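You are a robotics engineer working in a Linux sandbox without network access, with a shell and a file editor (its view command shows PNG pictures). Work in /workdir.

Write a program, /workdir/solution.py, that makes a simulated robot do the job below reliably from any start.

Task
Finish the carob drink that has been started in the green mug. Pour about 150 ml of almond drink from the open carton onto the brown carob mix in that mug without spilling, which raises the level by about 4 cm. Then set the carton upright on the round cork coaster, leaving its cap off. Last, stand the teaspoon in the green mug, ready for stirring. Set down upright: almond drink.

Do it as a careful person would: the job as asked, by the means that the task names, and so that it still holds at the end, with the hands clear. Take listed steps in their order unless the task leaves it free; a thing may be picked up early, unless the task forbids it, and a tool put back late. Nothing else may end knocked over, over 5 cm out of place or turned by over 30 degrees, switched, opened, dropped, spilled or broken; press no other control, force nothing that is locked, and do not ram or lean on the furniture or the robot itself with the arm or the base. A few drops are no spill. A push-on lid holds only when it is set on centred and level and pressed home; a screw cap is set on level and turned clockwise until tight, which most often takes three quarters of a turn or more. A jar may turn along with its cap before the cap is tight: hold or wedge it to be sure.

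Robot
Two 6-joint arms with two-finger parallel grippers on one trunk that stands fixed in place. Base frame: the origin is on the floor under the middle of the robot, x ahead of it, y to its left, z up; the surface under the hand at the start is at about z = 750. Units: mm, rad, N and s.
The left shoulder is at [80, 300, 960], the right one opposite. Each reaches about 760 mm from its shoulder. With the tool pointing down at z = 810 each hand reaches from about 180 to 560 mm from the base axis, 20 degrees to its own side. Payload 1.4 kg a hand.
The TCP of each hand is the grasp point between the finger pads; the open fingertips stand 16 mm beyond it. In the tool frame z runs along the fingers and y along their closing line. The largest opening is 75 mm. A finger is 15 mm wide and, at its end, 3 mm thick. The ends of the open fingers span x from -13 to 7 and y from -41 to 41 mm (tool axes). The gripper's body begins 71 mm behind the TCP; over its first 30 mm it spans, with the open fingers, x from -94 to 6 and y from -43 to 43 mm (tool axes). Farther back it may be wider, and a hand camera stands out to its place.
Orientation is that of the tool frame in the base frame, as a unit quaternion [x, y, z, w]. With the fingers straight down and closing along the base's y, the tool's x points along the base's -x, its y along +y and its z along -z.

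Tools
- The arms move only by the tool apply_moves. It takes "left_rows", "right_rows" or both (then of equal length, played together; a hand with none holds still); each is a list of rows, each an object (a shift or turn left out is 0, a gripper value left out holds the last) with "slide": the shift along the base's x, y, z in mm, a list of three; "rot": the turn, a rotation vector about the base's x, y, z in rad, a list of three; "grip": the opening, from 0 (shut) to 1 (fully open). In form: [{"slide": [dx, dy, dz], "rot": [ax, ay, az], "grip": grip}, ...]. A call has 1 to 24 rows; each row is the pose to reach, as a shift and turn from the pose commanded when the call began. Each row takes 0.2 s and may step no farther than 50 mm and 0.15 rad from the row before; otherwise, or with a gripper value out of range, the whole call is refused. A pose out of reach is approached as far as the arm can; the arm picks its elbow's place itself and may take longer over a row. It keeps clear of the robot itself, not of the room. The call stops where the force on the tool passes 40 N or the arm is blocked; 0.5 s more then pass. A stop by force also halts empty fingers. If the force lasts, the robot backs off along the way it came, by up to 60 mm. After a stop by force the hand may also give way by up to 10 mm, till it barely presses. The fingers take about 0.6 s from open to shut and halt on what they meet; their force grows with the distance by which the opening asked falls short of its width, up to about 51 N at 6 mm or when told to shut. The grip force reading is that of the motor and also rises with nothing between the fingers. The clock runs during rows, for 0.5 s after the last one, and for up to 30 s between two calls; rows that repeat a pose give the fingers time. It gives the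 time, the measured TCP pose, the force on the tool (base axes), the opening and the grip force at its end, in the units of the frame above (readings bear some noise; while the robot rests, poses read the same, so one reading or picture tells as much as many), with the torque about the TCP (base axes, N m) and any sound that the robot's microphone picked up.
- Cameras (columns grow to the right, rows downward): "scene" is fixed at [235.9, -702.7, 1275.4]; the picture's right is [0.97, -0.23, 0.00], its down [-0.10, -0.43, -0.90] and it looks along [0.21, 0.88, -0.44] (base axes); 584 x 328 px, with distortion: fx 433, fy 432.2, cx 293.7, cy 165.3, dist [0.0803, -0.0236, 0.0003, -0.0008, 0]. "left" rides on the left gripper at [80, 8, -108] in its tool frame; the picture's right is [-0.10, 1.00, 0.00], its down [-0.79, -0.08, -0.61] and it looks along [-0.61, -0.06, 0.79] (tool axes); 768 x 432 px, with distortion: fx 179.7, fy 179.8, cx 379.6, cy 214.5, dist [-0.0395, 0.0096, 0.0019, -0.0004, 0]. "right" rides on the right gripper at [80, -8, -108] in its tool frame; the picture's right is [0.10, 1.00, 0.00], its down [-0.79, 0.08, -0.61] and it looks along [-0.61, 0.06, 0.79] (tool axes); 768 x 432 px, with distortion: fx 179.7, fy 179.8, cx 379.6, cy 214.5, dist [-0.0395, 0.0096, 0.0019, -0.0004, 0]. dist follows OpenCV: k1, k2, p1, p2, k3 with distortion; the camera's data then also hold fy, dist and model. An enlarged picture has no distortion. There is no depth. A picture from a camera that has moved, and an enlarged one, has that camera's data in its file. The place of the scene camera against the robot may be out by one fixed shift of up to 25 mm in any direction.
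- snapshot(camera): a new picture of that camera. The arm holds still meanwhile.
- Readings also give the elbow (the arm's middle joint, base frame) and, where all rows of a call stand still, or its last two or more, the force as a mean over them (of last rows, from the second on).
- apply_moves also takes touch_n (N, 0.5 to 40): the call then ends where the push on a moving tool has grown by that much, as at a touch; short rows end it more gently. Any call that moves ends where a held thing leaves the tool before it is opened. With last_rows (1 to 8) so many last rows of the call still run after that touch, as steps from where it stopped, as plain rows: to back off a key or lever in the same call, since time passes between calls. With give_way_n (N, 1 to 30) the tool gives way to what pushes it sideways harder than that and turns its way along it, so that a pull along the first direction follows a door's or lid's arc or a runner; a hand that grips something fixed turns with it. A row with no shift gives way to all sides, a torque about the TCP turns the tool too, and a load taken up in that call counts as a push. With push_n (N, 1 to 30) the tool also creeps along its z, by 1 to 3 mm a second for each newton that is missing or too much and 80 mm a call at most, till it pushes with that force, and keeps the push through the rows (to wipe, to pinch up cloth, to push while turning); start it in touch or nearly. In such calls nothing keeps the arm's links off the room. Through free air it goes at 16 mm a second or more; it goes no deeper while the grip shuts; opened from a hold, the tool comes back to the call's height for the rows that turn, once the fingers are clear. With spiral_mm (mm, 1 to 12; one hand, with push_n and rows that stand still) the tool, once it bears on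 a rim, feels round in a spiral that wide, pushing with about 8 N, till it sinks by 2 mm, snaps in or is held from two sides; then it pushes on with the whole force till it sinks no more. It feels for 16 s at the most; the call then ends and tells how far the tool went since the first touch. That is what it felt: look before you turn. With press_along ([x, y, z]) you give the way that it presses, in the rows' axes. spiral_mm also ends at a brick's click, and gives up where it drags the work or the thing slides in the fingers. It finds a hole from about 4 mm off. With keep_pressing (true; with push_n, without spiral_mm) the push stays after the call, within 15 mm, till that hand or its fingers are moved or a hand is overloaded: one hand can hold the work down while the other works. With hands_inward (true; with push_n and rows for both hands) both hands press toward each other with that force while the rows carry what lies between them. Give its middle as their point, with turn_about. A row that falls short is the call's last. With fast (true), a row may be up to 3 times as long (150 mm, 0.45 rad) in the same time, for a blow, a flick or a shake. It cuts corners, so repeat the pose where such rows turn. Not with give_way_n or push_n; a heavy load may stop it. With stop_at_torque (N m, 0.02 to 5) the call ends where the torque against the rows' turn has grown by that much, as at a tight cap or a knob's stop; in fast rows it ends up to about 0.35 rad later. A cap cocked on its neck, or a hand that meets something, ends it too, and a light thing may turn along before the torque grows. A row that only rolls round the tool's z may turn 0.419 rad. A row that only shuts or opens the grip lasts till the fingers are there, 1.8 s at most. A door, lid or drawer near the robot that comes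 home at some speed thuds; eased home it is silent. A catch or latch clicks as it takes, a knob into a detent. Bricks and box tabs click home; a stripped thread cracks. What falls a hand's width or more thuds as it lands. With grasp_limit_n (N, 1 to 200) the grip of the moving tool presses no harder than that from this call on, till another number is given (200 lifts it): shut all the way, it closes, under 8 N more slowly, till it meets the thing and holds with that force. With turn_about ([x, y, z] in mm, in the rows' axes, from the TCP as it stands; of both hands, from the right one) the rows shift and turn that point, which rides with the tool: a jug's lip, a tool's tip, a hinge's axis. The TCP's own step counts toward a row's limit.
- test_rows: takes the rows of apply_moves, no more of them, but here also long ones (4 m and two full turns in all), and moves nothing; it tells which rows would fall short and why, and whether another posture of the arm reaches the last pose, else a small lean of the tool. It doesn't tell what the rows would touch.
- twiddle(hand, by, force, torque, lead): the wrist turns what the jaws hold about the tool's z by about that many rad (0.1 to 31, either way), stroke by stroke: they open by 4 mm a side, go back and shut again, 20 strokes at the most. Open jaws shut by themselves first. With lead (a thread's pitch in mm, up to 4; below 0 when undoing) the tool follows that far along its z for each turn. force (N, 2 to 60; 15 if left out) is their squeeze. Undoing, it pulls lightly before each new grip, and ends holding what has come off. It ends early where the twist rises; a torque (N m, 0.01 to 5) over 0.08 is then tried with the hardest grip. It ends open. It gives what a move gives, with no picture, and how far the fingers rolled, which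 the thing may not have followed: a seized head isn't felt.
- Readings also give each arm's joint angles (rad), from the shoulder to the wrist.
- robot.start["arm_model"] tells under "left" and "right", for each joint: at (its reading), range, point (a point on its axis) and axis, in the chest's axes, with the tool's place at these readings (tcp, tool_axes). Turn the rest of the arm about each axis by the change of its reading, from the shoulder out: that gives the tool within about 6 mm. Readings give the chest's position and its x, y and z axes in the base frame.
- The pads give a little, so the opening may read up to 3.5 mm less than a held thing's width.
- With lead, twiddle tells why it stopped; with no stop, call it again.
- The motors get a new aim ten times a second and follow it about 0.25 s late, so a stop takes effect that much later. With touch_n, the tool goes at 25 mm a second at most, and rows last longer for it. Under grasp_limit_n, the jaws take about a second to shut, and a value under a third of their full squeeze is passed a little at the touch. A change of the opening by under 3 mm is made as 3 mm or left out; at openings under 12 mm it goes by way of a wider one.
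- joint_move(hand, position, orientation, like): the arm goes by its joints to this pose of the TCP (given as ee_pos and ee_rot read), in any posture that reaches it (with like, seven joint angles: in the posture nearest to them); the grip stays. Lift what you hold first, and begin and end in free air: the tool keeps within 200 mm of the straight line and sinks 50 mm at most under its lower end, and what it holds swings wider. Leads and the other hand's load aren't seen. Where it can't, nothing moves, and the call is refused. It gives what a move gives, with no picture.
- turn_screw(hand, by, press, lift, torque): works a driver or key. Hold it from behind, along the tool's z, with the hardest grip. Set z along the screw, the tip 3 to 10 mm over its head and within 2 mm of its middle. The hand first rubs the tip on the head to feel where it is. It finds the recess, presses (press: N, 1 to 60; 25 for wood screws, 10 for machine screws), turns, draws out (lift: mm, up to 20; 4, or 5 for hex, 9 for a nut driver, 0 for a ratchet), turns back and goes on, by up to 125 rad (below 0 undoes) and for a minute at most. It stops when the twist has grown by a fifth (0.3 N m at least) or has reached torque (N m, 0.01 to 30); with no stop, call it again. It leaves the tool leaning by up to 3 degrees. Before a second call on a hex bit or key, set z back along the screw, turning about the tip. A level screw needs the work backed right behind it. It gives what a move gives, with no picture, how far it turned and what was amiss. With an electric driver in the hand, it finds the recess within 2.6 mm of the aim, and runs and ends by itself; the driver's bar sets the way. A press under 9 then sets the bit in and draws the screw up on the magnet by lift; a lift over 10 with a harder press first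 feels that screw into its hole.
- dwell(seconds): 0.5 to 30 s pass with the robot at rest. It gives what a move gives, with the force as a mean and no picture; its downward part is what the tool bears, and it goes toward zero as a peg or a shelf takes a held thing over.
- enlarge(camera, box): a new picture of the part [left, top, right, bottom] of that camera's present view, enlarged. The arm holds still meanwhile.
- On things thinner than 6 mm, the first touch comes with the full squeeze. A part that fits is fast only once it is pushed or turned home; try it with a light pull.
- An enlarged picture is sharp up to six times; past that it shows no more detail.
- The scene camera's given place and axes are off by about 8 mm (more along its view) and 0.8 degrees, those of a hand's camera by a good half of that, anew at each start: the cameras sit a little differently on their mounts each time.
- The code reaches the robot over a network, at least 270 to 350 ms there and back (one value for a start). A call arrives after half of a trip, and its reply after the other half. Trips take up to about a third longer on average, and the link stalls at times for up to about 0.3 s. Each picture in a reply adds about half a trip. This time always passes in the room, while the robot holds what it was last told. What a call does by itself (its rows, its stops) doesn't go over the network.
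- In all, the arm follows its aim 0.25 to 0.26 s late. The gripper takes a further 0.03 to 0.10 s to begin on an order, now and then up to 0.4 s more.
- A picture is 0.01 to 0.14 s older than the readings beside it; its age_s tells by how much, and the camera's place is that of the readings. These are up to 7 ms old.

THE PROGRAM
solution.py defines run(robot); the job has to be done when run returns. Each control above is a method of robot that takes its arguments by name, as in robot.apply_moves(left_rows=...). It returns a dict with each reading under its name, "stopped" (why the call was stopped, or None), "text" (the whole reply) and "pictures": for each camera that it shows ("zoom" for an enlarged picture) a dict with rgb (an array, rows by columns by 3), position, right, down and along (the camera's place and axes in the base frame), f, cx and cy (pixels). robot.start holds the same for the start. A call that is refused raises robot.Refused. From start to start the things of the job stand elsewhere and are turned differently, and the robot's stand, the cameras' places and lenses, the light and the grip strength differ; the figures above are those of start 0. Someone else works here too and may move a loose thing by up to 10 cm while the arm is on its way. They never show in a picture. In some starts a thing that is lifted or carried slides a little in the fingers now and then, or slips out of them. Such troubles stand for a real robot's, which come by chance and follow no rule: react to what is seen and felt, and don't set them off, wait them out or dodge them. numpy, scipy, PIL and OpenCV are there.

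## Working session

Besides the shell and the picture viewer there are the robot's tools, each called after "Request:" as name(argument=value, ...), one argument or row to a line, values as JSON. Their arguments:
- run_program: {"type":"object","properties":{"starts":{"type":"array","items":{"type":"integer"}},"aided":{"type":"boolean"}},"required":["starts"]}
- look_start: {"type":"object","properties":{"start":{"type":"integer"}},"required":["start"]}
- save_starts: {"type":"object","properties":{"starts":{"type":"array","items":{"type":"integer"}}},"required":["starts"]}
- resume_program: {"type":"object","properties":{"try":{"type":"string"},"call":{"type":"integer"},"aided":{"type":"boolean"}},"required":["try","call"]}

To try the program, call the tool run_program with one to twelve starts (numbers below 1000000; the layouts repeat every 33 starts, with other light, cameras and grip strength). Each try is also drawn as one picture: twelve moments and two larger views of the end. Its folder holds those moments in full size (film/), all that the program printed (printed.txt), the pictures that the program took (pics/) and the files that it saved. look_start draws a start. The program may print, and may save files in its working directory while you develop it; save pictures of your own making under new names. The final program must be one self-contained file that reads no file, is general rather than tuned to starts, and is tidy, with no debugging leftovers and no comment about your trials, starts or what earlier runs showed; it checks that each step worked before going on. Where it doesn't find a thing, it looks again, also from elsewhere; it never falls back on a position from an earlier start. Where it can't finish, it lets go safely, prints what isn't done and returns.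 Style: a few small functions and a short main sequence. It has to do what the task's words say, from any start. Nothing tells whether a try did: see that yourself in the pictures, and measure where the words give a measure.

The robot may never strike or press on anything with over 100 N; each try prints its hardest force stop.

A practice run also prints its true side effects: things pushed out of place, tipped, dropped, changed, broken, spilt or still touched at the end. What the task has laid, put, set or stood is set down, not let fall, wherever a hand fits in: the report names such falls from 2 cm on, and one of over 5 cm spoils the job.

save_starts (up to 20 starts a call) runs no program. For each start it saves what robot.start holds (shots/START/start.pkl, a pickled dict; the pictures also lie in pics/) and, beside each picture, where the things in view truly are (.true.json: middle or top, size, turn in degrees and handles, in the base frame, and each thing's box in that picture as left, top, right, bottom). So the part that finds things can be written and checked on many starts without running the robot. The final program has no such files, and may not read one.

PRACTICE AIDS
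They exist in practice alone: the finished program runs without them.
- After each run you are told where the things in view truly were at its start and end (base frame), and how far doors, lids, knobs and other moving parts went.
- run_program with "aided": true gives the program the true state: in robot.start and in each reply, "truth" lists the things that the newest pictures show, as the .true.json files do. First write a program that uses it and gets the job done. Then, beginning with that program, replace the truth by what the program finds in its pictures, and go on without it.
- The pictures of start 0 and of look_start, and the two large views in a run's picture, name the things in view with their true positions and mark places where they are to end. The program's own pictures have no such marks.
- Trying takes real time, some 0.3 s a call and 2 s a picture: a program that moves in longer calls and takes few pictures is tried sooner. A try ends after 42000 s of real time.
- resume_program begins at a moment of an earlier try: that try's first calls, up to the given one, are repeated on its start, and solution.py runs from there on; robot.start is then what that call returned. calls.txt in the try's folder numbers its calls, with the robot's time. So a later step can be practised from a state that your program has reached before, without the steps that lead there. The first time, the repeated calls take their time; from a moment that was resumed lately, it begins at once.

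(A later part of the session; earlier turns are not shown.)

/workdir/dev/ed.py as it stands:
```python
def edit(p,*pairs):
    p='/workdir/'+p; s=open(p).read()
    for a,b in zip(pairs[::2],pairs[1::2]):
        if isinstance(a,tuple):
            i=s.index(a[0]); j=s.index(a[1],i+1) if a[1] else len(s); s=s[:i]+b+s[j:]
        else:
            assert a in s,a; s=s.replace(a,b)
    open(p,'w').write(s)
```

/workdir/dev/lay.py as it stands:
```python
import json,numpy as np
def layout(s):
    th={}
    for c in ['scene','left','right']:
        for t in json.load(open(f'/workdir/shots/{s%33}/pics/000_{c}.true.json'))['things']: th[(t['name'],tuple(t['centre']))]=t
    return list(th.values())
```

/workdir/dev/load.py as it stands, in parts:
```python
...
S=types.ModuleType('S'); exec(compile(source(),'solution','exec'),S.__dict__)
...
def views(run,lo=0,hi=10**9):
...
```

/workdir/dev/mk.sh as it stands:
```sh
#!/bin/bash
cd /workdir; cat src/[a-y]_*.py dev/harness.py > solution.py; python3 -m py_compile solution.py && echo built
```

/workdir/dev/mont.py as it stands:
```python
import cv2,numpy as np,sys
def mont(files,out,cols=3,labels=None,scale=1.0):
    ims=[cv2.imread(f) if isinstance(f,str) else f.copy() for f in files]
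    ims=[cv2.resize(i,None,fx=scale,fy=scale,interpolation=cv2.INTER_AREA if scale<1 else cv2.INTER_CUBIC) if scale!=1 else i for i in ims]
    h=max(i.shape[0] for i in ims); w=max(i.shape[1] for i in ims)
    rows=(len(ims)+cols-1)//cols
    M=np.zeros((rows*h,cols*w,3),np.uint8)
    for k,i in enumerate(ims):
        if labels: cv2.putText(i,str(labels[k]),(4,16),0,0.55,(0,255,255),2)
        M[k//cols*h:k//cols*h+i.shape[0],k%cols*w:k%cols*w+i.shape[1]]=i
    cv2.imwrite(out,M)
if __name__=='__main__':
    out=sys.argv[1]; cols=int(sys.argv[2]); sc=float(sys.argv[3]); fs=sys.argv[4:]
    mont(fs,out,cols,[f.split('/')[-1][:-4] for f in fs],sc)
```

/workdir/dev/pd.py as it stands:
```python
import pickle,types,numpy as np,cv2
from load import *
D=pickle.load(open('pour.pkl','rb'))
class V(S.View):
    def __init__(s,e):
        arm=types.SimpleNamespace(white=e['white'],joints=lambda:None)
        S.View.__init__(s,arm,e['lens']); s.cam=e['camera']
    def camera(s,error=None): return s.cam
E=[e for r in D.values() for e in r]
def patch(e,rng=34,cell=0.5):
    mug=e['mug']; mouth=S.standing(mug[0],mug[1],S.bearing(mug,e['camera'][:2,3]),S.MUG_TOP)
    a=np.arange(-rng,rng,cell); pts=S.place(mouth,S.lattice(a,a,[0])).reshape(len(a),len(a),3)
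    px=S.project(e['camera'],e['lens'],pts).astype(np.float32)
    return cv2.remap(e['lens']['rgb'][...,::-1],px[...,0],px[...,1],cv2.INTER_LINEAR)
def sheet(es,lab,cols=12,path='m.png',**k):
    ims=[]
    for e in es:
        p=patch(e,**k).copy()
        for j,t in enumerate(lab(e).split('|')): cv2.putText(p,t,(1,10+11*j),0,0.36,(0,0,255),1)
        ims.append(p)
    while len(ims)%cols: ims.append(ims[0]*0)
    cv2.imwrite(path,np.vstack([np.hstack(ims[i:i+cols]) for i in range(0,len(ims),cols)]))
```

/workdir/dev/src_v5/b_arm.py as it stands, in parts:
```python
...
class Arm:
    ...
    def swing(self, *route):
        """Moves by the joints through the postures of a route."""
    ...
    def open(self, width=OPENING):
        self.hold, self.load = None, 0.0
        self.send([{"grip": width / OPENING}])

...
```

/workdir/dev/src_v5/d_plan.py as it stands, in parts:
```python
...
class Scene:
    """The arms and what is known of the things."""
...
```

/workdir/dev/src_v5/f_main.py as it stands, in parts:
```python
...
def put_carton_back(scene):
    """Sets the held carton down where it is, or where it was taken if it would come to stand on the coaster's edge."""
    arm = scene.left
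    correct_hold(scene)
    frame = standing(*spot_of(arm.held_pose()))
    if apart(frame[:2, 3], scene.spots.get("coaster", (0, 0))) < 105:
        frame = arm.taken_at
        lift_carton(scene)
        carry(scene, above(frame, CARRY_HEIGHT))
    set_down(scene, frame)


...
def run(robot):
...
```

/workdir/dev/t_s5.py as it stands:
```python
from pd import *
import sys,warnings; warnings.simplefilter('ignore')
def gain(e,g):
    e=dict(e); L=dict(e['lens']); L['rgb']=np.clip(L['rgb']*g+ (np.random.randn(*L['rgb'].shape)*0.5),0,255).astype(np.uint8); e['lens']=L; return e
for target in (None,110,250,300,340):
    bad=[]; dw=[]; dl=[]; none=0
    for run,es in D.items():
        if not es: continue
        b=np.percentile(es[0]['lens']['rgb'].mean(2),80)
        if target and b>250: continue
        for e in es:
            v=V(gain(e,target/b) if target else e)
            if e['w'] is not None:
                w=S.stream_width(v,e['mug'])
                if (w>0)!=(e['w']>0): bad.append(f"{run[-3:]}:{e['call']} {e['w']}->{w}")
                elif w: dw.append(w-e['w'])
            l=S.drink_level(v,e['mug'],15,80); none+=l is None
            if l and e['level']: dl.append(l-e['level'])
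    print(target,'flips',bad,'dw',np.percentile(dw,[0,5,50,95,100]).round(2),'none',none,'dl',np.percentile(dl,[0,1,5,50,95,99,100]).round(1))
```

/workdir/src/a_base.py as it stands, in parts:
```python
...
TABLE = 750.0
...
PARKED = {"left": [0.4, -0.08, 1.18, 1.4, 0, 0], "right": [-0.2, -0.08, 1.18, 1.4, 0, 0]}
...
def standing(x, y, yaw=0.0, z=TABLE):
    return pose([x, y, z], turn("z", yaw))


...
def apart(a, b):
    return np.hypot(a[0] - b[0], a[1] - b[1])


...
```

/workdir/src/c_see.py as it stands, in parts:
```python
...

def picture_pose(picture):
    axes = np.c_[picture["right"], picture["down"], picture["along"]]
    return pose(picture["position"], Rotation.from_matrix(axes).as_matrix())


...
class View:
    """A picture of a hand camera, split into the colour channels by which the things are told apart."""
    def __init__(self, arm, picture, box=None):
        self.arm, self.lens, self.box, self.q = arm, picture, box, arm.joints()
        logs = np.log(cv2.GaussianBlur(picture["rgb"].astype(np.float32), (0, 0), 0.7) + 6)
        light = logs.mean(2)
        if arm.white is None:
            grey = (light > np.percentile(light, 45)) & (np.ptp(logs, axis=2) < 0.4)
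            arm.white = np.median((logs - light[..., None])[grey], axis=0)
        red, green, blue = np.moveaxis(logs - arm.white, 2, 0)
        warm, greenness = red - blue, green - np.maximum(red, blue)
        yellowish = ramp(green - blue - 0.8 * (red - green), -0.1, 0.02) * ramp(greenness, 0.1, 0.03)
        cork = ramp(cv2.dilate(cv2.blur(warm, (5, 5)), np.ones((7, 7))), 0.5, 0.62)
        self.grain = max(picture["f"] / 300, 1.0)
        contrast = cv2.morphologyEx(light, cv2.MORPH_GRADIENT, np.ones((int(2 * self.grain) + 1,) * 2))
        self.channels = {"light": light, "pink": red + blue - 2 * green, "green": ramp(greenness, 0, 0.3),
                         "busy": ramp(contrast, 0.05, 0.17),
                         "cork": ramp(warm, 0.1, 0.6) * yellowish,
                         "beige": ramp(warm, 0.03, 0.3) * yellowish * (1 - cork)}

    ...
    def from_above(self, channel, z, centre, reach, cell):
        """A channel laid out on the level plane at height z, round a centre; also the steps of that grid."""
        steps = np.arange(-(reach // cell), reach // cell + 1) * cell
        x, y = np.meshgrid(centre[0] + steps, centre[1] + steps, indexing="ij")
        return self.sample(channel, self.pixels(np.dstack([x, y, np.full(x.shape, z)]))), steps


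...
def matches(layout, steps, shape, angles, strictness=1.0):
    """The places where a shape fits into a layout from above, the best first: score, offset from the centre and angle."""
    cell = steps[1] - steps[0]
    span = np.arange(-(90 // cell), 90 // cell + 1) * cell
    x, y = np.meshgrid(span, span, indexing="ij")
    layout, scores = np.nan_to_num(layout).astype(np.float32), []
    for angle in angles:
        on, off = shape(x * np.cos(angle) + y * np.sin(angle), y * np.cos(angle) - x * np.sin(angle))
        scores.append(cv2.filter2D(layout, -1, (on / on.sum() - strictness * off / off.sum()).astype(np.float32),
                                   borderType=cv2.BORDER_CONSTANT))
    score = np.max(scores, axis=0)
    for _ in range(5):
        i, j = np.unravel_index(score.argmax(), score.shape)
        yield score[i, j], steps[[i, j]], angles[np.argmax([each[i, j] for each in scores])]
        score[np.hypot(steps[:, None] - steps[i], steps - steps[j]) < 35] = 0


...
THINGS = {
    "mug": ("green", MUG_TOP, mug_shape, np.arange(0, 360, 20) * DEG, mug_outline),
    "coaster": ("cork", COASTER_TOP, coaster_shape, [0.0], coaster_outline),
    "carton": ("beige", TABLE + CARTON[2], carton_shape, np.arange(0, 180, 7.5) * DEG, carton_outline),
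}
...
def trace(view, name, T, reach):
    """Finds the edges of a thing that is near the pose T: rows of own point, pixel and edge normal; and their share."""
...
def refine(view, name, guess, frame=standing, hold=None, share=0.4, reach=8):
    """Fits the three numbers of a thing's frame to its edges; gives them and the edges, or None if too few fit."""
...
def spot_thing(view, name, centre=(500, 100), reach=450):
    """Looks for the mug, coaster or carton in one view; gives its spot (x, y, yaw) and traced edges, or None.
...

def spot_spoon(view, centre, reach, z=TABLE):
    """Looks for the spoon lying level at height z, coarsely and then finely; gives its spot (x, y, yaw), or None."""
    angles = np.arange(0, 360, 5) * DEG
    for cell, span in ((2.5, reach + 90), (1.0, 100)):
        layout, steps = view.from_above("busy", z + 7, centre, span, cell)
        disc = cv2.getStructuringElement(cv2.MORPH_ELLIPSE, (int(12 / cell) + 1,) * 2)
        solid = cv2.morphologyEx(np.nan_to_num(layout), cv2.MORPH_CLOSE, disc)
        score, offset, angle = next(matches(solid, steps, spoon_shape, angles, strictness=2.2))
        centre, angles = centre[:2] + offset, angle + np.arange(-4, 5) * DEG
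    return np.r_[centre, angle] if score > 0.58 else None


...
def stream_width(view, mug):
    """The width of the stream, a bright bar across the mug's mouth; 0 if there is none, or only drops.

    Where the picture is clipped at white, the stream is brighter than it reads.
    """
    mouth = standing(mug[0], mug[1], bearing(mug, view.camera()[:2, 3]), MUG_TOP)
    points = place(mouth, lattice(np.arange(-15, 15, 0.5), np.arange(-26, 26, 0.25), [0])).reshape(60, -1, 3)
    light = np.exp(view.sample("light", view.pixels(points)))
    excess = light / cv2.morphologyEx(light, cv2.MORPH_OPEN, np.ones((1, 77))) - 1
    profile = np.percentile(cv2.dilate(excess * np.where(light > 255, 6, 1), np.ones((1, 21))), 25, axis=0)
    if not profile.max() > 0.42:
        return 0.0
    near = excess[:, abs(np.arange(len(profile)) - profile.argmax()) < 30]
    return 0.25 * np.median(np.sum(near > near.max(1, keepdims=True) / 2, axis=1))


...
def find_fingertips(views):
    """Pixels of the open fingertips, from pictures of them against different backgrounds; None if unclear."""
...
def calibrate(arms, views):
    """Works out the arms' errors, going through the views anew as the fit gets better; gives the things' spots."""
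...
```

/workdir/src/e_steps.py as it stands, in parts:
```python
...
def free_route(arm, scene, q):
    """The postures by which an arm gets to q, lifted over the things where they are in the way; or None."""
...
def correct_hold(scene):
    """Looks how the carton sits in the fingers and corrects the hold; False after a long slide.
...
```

View /workdir/dev/m.png

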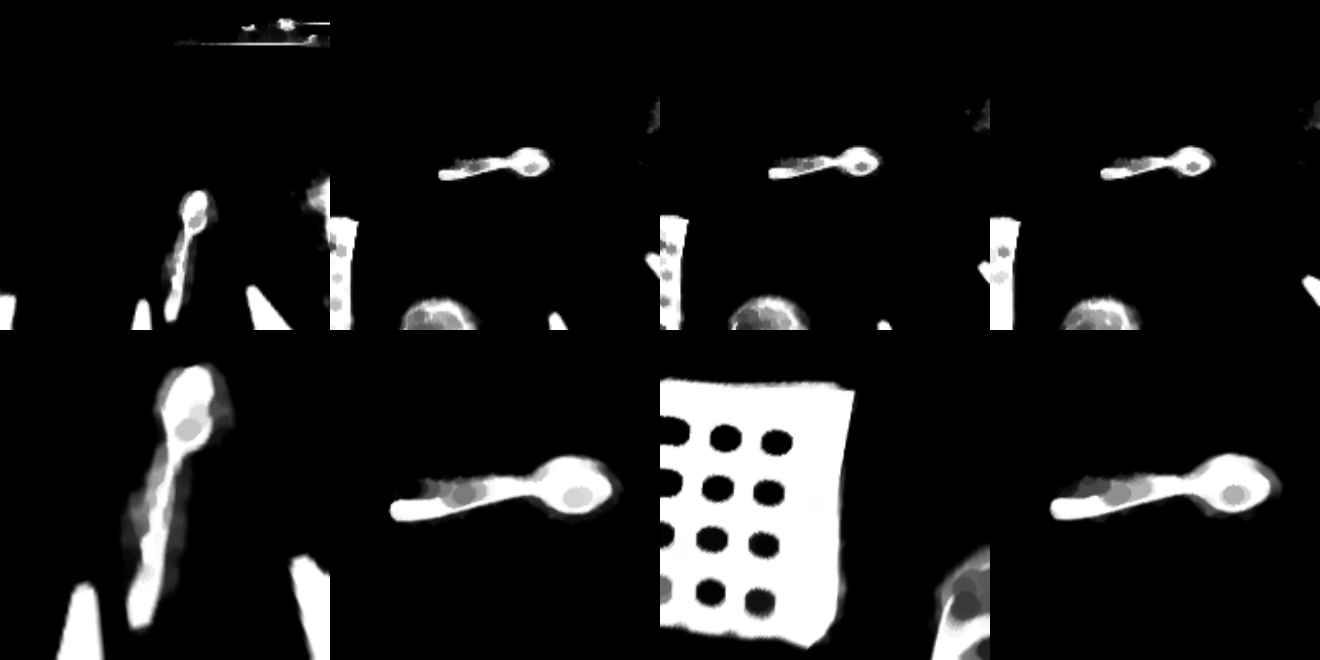

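```bash
cd /workdir/dev; cat > e1.py <<'EOF'
from ed import edit
edit('src/c_see.py','borderType=cv2.BORDER_CONSTANT','borderType=cv2.BORDER_REPLICATE',
 'def spot_spoon(view, centre, reach, z=TABLE):','def spot_spoon(view, centre, reach):',
 'Looks for the spoon lying level at height z, coarsely','Looks for the spoon lying on the table, coarsely',
 '"busy", z + 7,','"busy", TABLE + 7,')
edit('src/f_main.py','tries=6','tries=10','''    arm = scene.left
    correct_hold(scene)
''','''    arm = scene.left
    if route := free_route(scene.right, scene, np.array(PARKED["right"])):
        scene.right.swing(*route)
    correct_hold(scene)
''')
EOF
python3 e1.py; cat harness.py | sed -n 1,140p; cat traces.py
```

```text
import pickle, os, traceback
np.set_printoptions(precision=0, suppress=True, linewidth=200)
NAMES = {'carton': 'almond drink carton', 'mug': 'mug', 'coaster': 'coaster', 'spoon': 'teaspoon'}
REC = None
def say(*a, key=False):
    line = ' '.join([f'[{REC.n()}]'] + [str(x) for x in a]); REC.lines.append(line)
    if key: print(line[:260])
class Rec:
    def __init__(s, robot, base=0):
        s._r = robot; s.start = robot.start; s.Refused = robot.Refused; s.log = [('start', {}, robot.start)]; s.truth = {}; s._t(robot.start); s.base = base; s.lines = []; s.states = {}; s.scene = None; s.marks = {}
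    def n(s): return s.base + len(s.log) - 1
    def _t(s, r):
        for t in r.get('truth') or []: s.truth[t['name']] = t
    def __getattr__(s, n):
        def f(**kw):
            if s.scene: s.marks[s.n() + 1] = snapshot_state(s.scene)
            r = getattr(s._r, n)(**kw); s.log.append((n, kw, r)); s._t(r)
            if r.get('stopped'): say('!! stopped', r['stopped'][:75], key=s.base == 0)
            for k in r:
                if 'reach' in k or 'short' in k or 'sound' in k or 'hear' in k: say('!!', k, r[k], key=True)
            return r
        return f
    def save(s):
        open('trace.txt', 'w').write('\n'.join(s.lines) + '\n'); pickle.dump((s.states, s.marks, s.base), open('states.pkl', 'wb'))
        if type(s._r).__name__ != 'Replay': pickle.dump(s.log, open('log.pkl', 'wb'))
def true_spot(name):
    t = REC.truth.get(NAMES[name])
    if t is None: return None
    a = np.radians(t['yaw']); c = np.array(t['centre'][:2])
    return np.r_[c - (18.5 * np.array([np.cos(a), np.sin(a)]) if name == 'mug' else 0), a]
def versus(name, spot):
    t = true_spot(name)
    if t is None or spot is None: return ''
    return f'err {(spot - t)[:2]}' + (f' {np.degrees(wrap(spot[2] - t[2], np.pi if name == "carton" else 2 * np.pi)):.0f}deg' if name in ('carton', 'spoon') else '')
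def held(arm, name):
    t = REC.truth.get(NAMES[name])
    if arm.hold is None: return ''
    E = arm.held_pose(); o = f'tilt {np.degrees(np.arccos(E[2, 2])):.1f} load {arm.load:.1f} w {arm.read("grip_width"):.1f}'
    if t is None: return o
    d = t['centre'] - place(E, [0, 0, 101.5 if name == 'carton' else 7])
    return o + f' | true-est own {d @ E[:3, :3]} tilt {t["tilt"]}'
def snapshot_state(scene):
    return dict(spots=dict(scene.spots), rest={k: v for k, v in scene.__dict__.items() if k not in ('left', 'right', 'arms', 'spots', 'first_view')}, arms={a.name: {k: v for k, v in a.__dict__.items() if k not in ('robot', 'readings') and not isinstance(v, View)} for a in scene.arms})
def traced(name, after=None, key=False, state=False):
    f = globals()[name]
    def g(*a, **k):
        if state: say('>', name, f't={REC.log[-1][2].get("clock", "")}')
        try: r = f(*a, **k)
        except Trouble as e: say(name, 'raised', e); raise
        if after: say(name, after(r, *a, **k), key=key)
        return r
    g.__name__ = name; globals()[name] = g
    for k, v in STEPS.items():
        if v is f: STEPS[k] = g
exec(open('/workdir/dev/traces.py').read())
_Scene = Scene
class Scene(_Scene):
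    def __init__(s, robot):
        _Scene.__init__(s, robot); REC.scene = s
_run = run
def run(robot):
    global REC
    REC = Rec(robot)
    try:
        if robot.start['clock'] > 1 and open('/workdir/dev/resume.txt').read().startswith('-'):
            number, call, code = open('/workdir/dev/resume.txt').read().split(None, 2); REC.base = int(call)
            REC.start = pickle.load(open(f'/workdir/shots/{number[1:]}/start.pkl', 'rb')); scene = Scene(REC)
            for a in scene.arms: a.readings = dict(robot.start)
            exec(code, globals(), dict(scene=scene, robot=REC))
        elif robot.start['clock'] > 1:
            name, call, *code = open('/workdir/dev/resume.txt').read().split(None, 2); REC.base = int(call)
            states, marks, _ = pickle.load(open(f'/workdir/runs/{name}/states.pkl', 'rb')); st = marks[int(call) + 1]
            if states:
                old = pickle.loads(states[max(k for k in states if k <= int(call))]); old['spots'] = st['spots']
                for n in SIDE: old['arms'][n].update(st['arms'][n])
                st = old
            scene = _Scene.__new__(Scene); scene.__dict__.update({'weight': USUAL_WEIGHT, 'wet_tilt': 0.0, 'handle': np.zeros(2), **st['rest']}); scene.spots = st['spots']; scene.arms = []
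            for n in SIDE:
                a = Arm.__new__(Arm); a.__dict__.update(st['arms'][n]); a.robot, a.readings = REC, dict(robot.start); scene.arms.append(a)
            scene.left, scene.right = scene.arms; REC.scene = scene
            exec(code[0], globals(), dict(scene=scene, robot=REC))
        else: _run(REC)
    except Exception: print(traceback.format_exc()[-400:])
    finally: REC.save()
for n in ('pour_drink', 'set_carton_on_coaster', 'stand_spoon', 'take_carton', 'take_spoon', 'let_go'): traced(n, state=True)
traced('survey', lambda r, sc: [(n, versus(n, s)) for n, s in sc.spots.items()] + [a.tips is not None for a in sc.arms], state=True)
traced('sight', lambda r, arm, name, *a: f'{arm.name} {name} ' + (f'{r[0][:2]} {versus(name, r[0])}' if r else 'NONE'))
traced('grasp_carton', lambda r, sc, f, g: f'{r} pitch {np.degrees(np.arcsin(-g[2, 2])):.0f} ' + (f'hold-grip {(sc.left.hold - g)[:3, 3]} w {sc.left.held_width}' if r else ''))
traced('drink_level', lambda r, v, mug, *a: f'{r and round(r, 1)} t={REC.scene.left.readings["clock"]} {versus("mug", mug)} {held(REC.scene.left, "carton")}')
traced('stream_width', lambda r, *a: r)
traced('read_level', lambda r, sc: f'{r} {sc.level and round(sc.level, 1)} goal {sc.goal and round(sc.goal, 1)}', key=True)
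traced('slid_hold', lambda r, f, v, h: r is not None and f'{(r - h)[:3, 3]} {np.degrees(rotvec(h[:3, :3].T @ r[:3, :3]))[1]:.1f}deg')
traced('check_carton', lambda r, sc: held(sc.left, 'carton'))
traced('coaster_near', lambda r, v, s: f'{r and (r[0] - s)[:2]} {trace(v, "coaster", standing(*s), 8)[1]:.2f}')
traced('newcomer', lambda r, e, v, mug: f'{len(r)} ' + (f'{r[r[:, 2].argmin()] - np.r_[mug[:2], MUG_TOP]}' if len(r) else '') + (f' expect {place(REC.scene.right.held_pose(), SPOON_TIP) - np.r_[mug[:2], MUG_TOP]} {held(REC.scene.right, "spoon")}' if REC.scene.right.hold is not None else ''))
traced('carry', lambda r, sc, g: f'droop {sc.left.droop(sc.left.pose(), sc.left.load):.2f} off {(sc.left.held_pose() - g)[:3, 3]} {held(sc.left, "carton")}')
traced('set_down', lambda r, sc, f: f'{sc.spots["carton"][:2]} aim {f[:2, 3]}')
traced('touch_down', lambda r, arm, T: f'off {(arm.pose() - T)[:3, 3]}')
traced('grasp_spoon', lambda r, sc, f, g: f'{r} z {g[:3, 2] * 100} w {sc.right.held_width}')
traced('handle_offset', lambda r, *a: np.degrees(np.arctan2(r[1], r[0])).round() if r.any() else None)
traced('lay_spoon', lambda r, sc, f: f'{sc.spots["spoon"][:2]}')
_matches = matches
def matches(layout, steps, shape, *a, **k):
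    for r in _matches(layout, steps, shape, *a, **k):
        if shape is spoon_shape and steps[1] - steps[0] == 1: say(f'spoon score {r[0]:.2f}')
        yield r
traced('lift_carton', lambda r, sc: held(sc.left, 'carton') + f' droop {sc.left.droop(sc.left.pose(), sc.left.load):.2f}')
traced('get_ready_to_pour', lambda r, sc: f'heading {np.degrees(r):.0f}')
if os.path.exists('/workdir/dev/only.txt'):
    for k in list(STEPS):
        if STEPS[k].__name__ not in open('/workdir/dev/only.txt').read().split(): del STEPS[k]
```

```bash
cd /workdir/dev; cat > t_gain.py <<'EOF'
import sys,warnings; warnings.simplefilter('ignore')
from load import *
from multiprocessing import Pool
import cv2; cv2.setNumThreads(1)
def one(run):
    V,P=views(run); log=pickle.load(open(glob.glob(f'../runs/{run}*')[0]+'/log.pkl','rb')); out=[]
    tr=[l.split() for l in open(glob.glob(f'../runs/{run}*')[0]+'/trace.txt')]
    b={h:np.percentile(V[5 if h=='right' else 17].lens['rgb'].mean(2),80) if 5 in V and 17 in V else 185 for h in S.SIDE}
    ref=None
    for target in (None,100,290):
        sc=S.Scene(types.SimpleNamespace(start=log[0][2]))
        def mk(i,arm):
            L=dict(V[i].lens); g=target/b[arm.name] if target else 1; L['rgb']=np.clip(L['rgb']*g+np.random.randn(*L['rgb'].shape)*0.5*(g!=1),0,255).astype(np.uint8)
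            arm.readings=dict(P[i].arms[arm.name].readings); return S.View(arm,L,P[i].kw['box'])
        end=[int(p[0][1:-1]) for p in tr if p[1]=='survey'][0]; vs=[]; fs={'left':[],'right':[]}
        for i in V:
            if i<=end:
                arm=getattr(sc,V[i].arm.name); (fs[arm.name] if P[i].kw['box']==[290,160,470,260] else vs).append(mk(i,arm))
        for a in sc.arms: a.tips=S.find_fingertips(fs[a.name])
        try: spots=S.calibrate(sc.arms,vs)
        except S.Trouble as e: out.append(f'{target}: {e}'); continue
        ref=ref or spots; o=[f"{k[:3]} {S.apart(spots[k],ref[k]):.0f}" if k in spots else k+' MISSING' for k in ref if k not in spots or S.apart(spots[k],ref[k])>2.5]
        o+=[f'tips {a.name}' for a in sc.arms if a.tips is None]
        n=0
        for p in tr:
            if p[1]=='sight' and p[4]!='NONE':
                i=int(p[0][1:-1]); xy=np.array([float(x) for x in ' '.join(p[4:]).split(']')[0].strip('[').split()]); v=mk(i,getattr(sc,p[2])); n+=1
                s=S.spot_spoon(v,xy+[20,-20],110) if p[3]=='spoon' else (S.spot_thing(v,p[3],xy+[20,-20],180) or [None])[0]
                if s is None or S.apart(s,xy)>6: o.append(f'{i}{p[3][:3]} {None if s is None else round(S.apart(s,xy))}')
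        out.append(f'{target}: {o}')
    return f'{run[-3:]} n={n} '+' | '.join(out)
if __name__=='__main__':
    runs=[r.split('/')[2] for r in sorted(glob.glob('../runs/04[45]*')) if not r.endswith('237')]
    with Pool(4) as p:
        for r in p.imap(one,runs): print(r,flush=True)
EOF
nproc; free -g | head -2; OMP_NUM_THREADS=1 OPENBLAS_NUM_THREADS=1 timeout 560 python3 t_gain.py
```

```text
2
               total        used        free      shared  buff/cache   available
Mem:               3           0           2           0           1           3
140 n=10 None: [] | 100: [] | 290: too little of the things is in sight
154 n=13 None: [] | 100: [] | 290: ['coa 5', 'mug 3', 'car 5']
175 n=18 None: ['114car None'] | 100: ['114car None'] | 290: ['coa 3', '114car None']
197 n=19 None: [] | 100: [] | 290: too little of the things is in sight
213 n=10 None: [] | 100: [] | 290: ['car 3']
228 n=10 None: [] | 100: [] | 290: too little of the things is in sight
231 n=7 None: [] | 100: [] | 290: too little of the things is in sight
232 n=29 None: [] | 100: [] | 290: too little of the things is in sight
233 n=13 None: [] | 100: [] | 290: too little of the things is in sight
234 n=8 None: ['135mug None'] | 100: [] | 290: too little of the things is in sight
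235 n=7 None: [] | 100: [] | 290: ['118mug None']
236 n=10 None: [] | 100: [] | 290: []
238 n=10 None: [] | 100: [] | 290: ['coa 6', 'mug 4', 'car 5']
240 n=7 None: [] | 100: [] | 290: too little of the things is in sight
242 n=10 None: [] | 100: [] | 290: too little of the things is in sight
243 n=18 None: [] | 100: [] | 290: too little of the things is in sight
244 n=10 None: [] | 100: [] | 290: too little of the things is in sight
```

```bash
cd /workdir/dev; cat > t.py <<'EOF'
import warnings; warnings.simplefilter('ignore')
from load import *
from mont import mont
np.set_printoptions(precision=3,suppress=True)
ims=[]
for run in ('044_start140','045_start231','045_start242'):
    V,P=views(run,0,27); log=pickle.load(open(glob.glob(f'../runs/{run}*')[0]+'/log.pkl','rb'))
    b={h:np.percentile(V[5 if h=='right' else 17].lens['rgb'].mean(2),80) for h in S.SIDE}
    for target in (None,290):
        sc=S.Scene(types.SimpleNamespace(start=log[0][2])); o=[]
        for i in V:
            if P[i].kw['box']==[290,160,470,260]: continue
            arm=getattr(sc,V[i].arm.name); L=dict(V[i].lens); g=target/b[arm.name] if target else 1; L['rgb']=np.clip(L['rgb']*g+np.random.randn(*L['rgb'].shape)*0.5*(g!=1),0,255).astype(np.uint8)
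            arm.readings=dict(P[i].arms[arm.name].readings); v=S.View(arm,L); o.append(''.join(n[1] if S.spot_thing(v,n) else '-' for n in S.THINGS))
            if target and i in (5,11,17): ims.append(L['rgb'][...,::-1].copy())
        print(run[-3:],target,o,sc.right.white,sc.left.white)
mont(ims,'m.png',3,list(range(9)),0.6)
EOF
python3 t.py
```

```text
140 None ['u--', 'uoa', 'uoa', 'uoa', 'uo-', 'uoa', 'uoa', 'uoa'] [ 0.001 -0.015  0.013] [-0.006 -0.019  0.024]
140 290 ['u--', 'uoa', 'uoa', 'uoa', '---', '---', '---', '---'] [0. 0. 0.] [nan nan nan]
231 None ['uoa', 'uo-', 'uoa', 'uoa', '-o-', '-oa', '-oa', 'uoa'] [-0.009 -0.01   0.019] [-0.    -0.01   0.011]
231 290 ['uoa', 'uo-', 'uoa', 'uoa', '---', '---', '---', '---'] [0. 0. 0.] [nan nan nan]
242 None ['uo-', 'uo-', 'uoa', 'uoa', 'uoa', 'uoa', 'uoa', 'uoa'] [-0.004 -0.014  0.018] [-0.015 -0.017  0.032]
242 290 ['---', '---', '---', '---', '---', '---', '---', '---'] [nan nan nan] [nan nan nan]
```

View /workdir/dev/m.png

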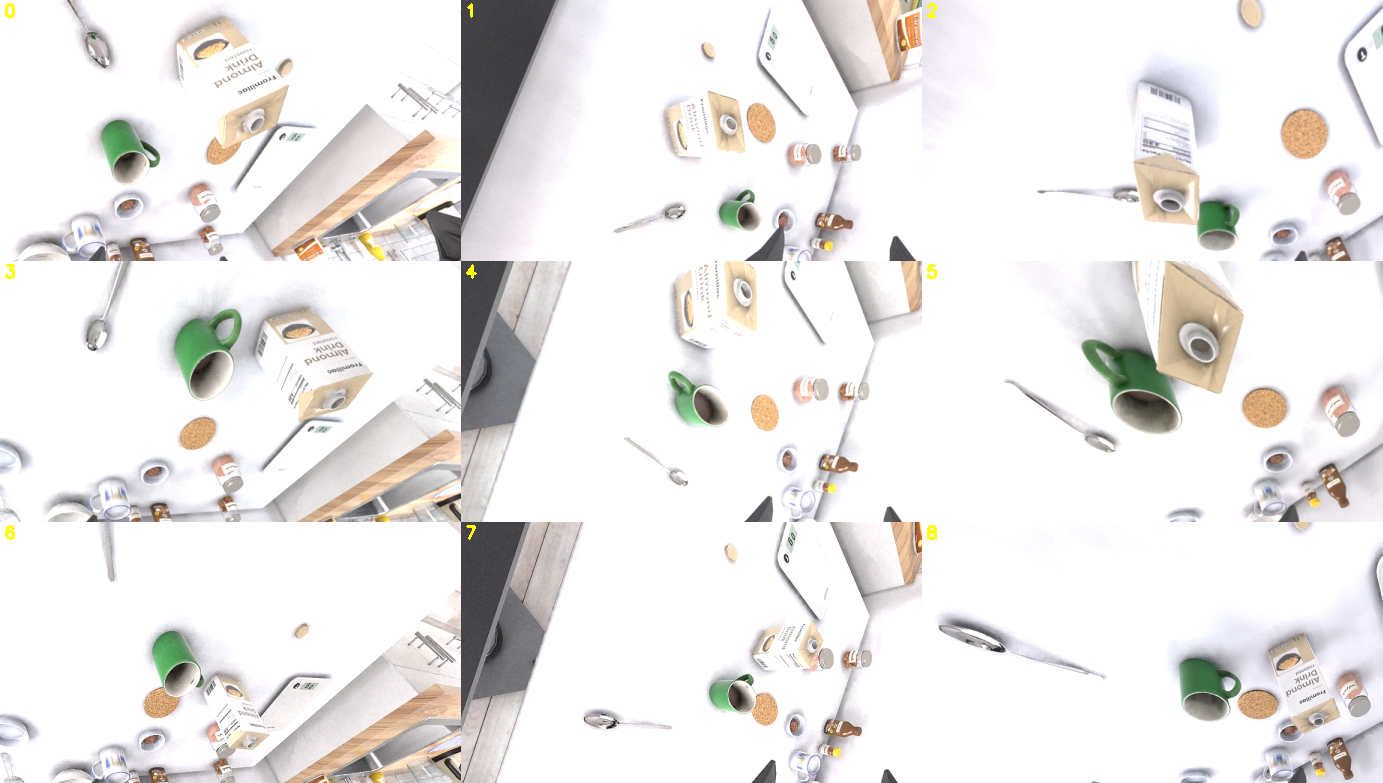

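```bash
cd /workdir/dev; cat > e1.py <<'EOF'
from ed import edit
edit('src/c_see.py',('''        if arm.white is None:''','''        warm, greenness'''),'''        if arm.white is None:
            grey = (np.ptp(logs, axis=2) < 0.3) & (logs.max(2) < CLIPPED)
            arm.white = np.median((logs - light[..., None])[grey & (light >= np.median(light[grey]))], axis=0)
        red, green, blue = np.moveaxis(np.minimum(logs - arm.white, CLIPPED - arm.white.max()), 2, 0)
''','np.where(light > 255, 6, 1)','np.where(np.log(light) > CLIPPED, 6, 1)',
'''def picture_pose(''','''CLIPPED = np.log(256)  # the light from which on a picture only shows white


def picture_pose(''')
EOF
python3 e1.py; python3 t.py; sed -i 's/Pool(4)/Pool(2)/; s/(None,100,290)/(None,250,300)/' t_gain.py; OMP_NUM_THREADS=1 OPENBLAS_NUM_THREADS=1 timeout 560 python3 t_gain.py
```

```text
140 None ['u--', 'uoa', 'uoa', 'uoa', 'uo-', 'uoa', 'uoa', 'uoa'] [ 0.001 -0.015  0.013] [-0.005 -0.019  0.024]
140 290 ['u--', 'uoa', 'uoa', 'uoa', 'uo-', 'uoa', 'uoa', 'uo-'] [ 0.012 -0.012 -0.   ] [-0.005 -0.019  0.025]
231 None ['uoa', 'uo-', 'uoa', 'uoa', '-o-', '-oa', '-oa', 'uoa'] [-0.009 -0.01   0.02 ] [-0.    -0.011  0.011]
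231 290 ['uoa', 'uo-', 'uoa', 'uoa', '-o-', 'uoa', '-oa', 'uoa'] [ 0.002 -0.006  0.002] [ 0.001 -0.009  0.008]
242 None ['uo-', 'uo-', 'uoa', 'uoa', 'uoa', 'uoa', 'uoa', 'uoa'] [-0.004 -0.014  0.018] [-0.015 -0.018  0.033]
242 290 ['uo-', 'uo-', 'uoa', 'uo-', 'uoa', 'uoa', 'uoa', 'uoa'] [ 0.013 -0.01  -0.003] [-0.011 -0.018  0.03 ]
140 n=10 None: [] | 250: [] | 300: []
154 n=13 None: [] | 250: [] | 300: ['coa 5', 'car 5']
175 n=18 None: ['114car None'] | 250: ['114car None'] | 300: ['114car None']
197 n=19 None: [] | 250: [] | 300: ['coa 4', 'mug 3', 'car 3', '30car None', '113car None', '118spo None', '120spo 7', '153spo None']
213 n=10 None: [] | 250: [] | 300: []
228 n=10 None: [] | 250: [] | 300: []
231 n=7 None: [] | 250: [] | 300: []
232 n=29 None: [] | 250: [] | 300: []
233 n=13 None: [] | 250: [] | 300: []
234 n=8 None: ['135mug None'] | 250: [] | 300: ['137spo None']
235 n=7 None: [] | 250: [] | 300: []
236 n=10 None: [] | 250: [] | 300: []
238 n=10 None: [] | 250: [] | 300: ['coa 3']
240 n=7 None: [] | 250: [] | 300: []
242 n=10 None: [] | 250: [] | 300: []
243 n=18 None: [] | 250: [] | 300: ['coa 4', '201car None']
244 n=10 None: [] | 250: [] | 300: []
```

```bash
cd /workdir/dev; cat > t.py <<'EOF'
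from load import *
from mont import mont
np.set_printoptions(precision=2,suppress=True); ims=[]
for run,i,name in (('044_start175',114,'carton'),('045_start234',135,'mug')):
    V,P=views(run,i,i); v=V[i]; c=P[i].spots[name]; print(c); ims.append(v.lens['rgb'][...,::-1].copy())
    channel, top, shape, angles, _ = S.THINGS[name]
    for d in ([0,0],[20,-20],[1,1],[-10,7]):
        o=[]
        for score, offset, angle in list(S.matches(*v.from_above(channel, top, c[:2]+d, 180, 3), shape, angles))[:2]:
            g=np.r_[c[:2]+d+offset,angle if name=='carton' else 0]; r=S.refine(v,name,g,share=0.05)
            o.append((round(float(score),2),g.round(1).tolist(),r and round(S.trace(v,name,S.standing(*r[0]),4)[1],2)))
        print(d,o,S.spot_thing(v,name,c[:2]+d,180) is not None)
mont(ims,'m.png',2,[0,1],0.8)
EOF
python3 t.py; python3 t_s5.py
```

```text
[698.37   2.01  -0.43]
[0, 0] [(0.66, [719.4, -7.0, 2.7], np.float64(0.9)), (0.38, [686.4, 8.0, 2.7], np.float64(0.19))] True
[20, -20] [(0.66, [721.4, -9.0, 2.7], np.float64(0.69)), (0.4, [688.4, 6.0, 2.7], np.float64(0.19))] False
[1, 1] [(0.66, [720.4, -9.0, 2.7], np.float64(0.69)), (0.39, [687.4, 6.0, 2.7], np.float64(0.23))] False
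[-10, 7] [(0.66, [721.4, -9.0, 2.7], np.float64(0.69)), (0.4, [688.4, 6.0, 2.7], np.float64(0.19))] False
[452.92 -34.08  -0.  ]
[0, 0] [(0.78, [446.9, -31.1, 0.0], np.float64(0.7)), (0.75, [371.9, -70.1, 0.0], None)] True
[20, -20] [(0.78, [445.9, -30.1, 0.0], np.float64(0.7)), (0.74, [370.9, -69.1, 0.0], None)] True
[1, 1] [(0.78, [453.9, -33.1, 0.0], np.float64(0.7)), (0.74, [372.9, -72.1, 0.0], None)] True
[-10, 7] [(0.78, [445.9, -30.1, 0.0], np.float64(0.7)), (0.74, [370.9, -69.1, 0.0], None)] True
None flips ['237:66 0.0->7.5', '237:68 0.0->12.0', '237:70 0.0->7.5'] dw [-0.25 -0.12  0.    0.25  0.5 ] none 4 dl [-9.2 -4.1 -1.5 -0.   1.6  2.2  3.3]
110 flips [] dw [-0.25 -0.12  0.    0.25  0.62] none 3 dl [-9.3 -4.1 -1.5 -0.1  1.6  2.3  3.2]
250 flips ['242:79 2.5->0.0'] dw [0.   0.12 0.5  0.75 3.38] none 2 dl [-9.2 -3.1 -1.5 -0.1  1.6  2.2  3.1]
300 flips ['242:79 2.5->0.0', '242:122 1.75->0.0'] dw [0.   0.38 0.75 1.5  5.  ] none 3 dl [-9.1 -3.3 -1.6 -0.1  1.6  2.2 44.3]
340 flips ['232:131 3.25->0.0', '233:65 2.625->0.0', '233:71 3.5->0.0', '234:84 0.0->4.875', '234:86 4.0->0.0', '235:95 0.0->5.375', '242:122 1.75->0.0'] dw [0.25 0.5  1.   2.14 5.75] none 2 dl [-9.1 -4.2 -1.5 -0.   1.7  2.2  3.6]
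```

View /workdir/dev/m.png

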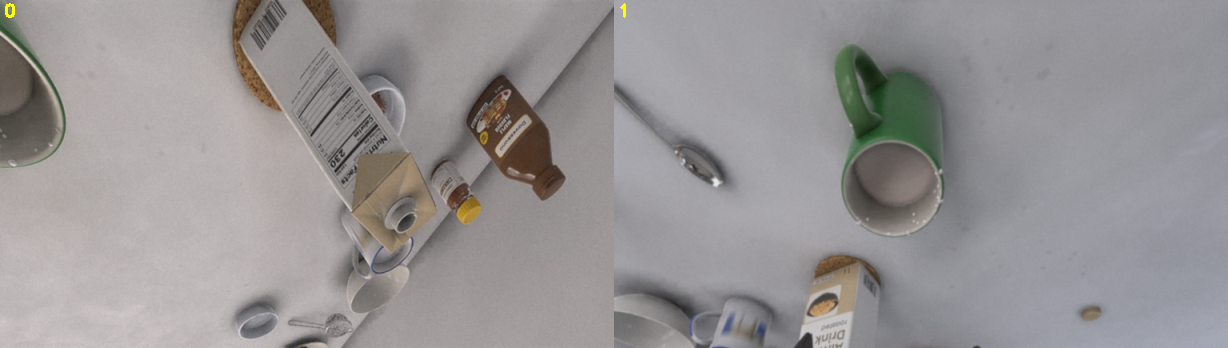

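```bash
cd /workdir/dev; sh mk.sh; cp -r ../src src_v6; rm -f only.txt; python3 -m pyflakes ../solution.py 2>&1 | head -5
```

```text
built
python3.13: No module named pyflakes
```

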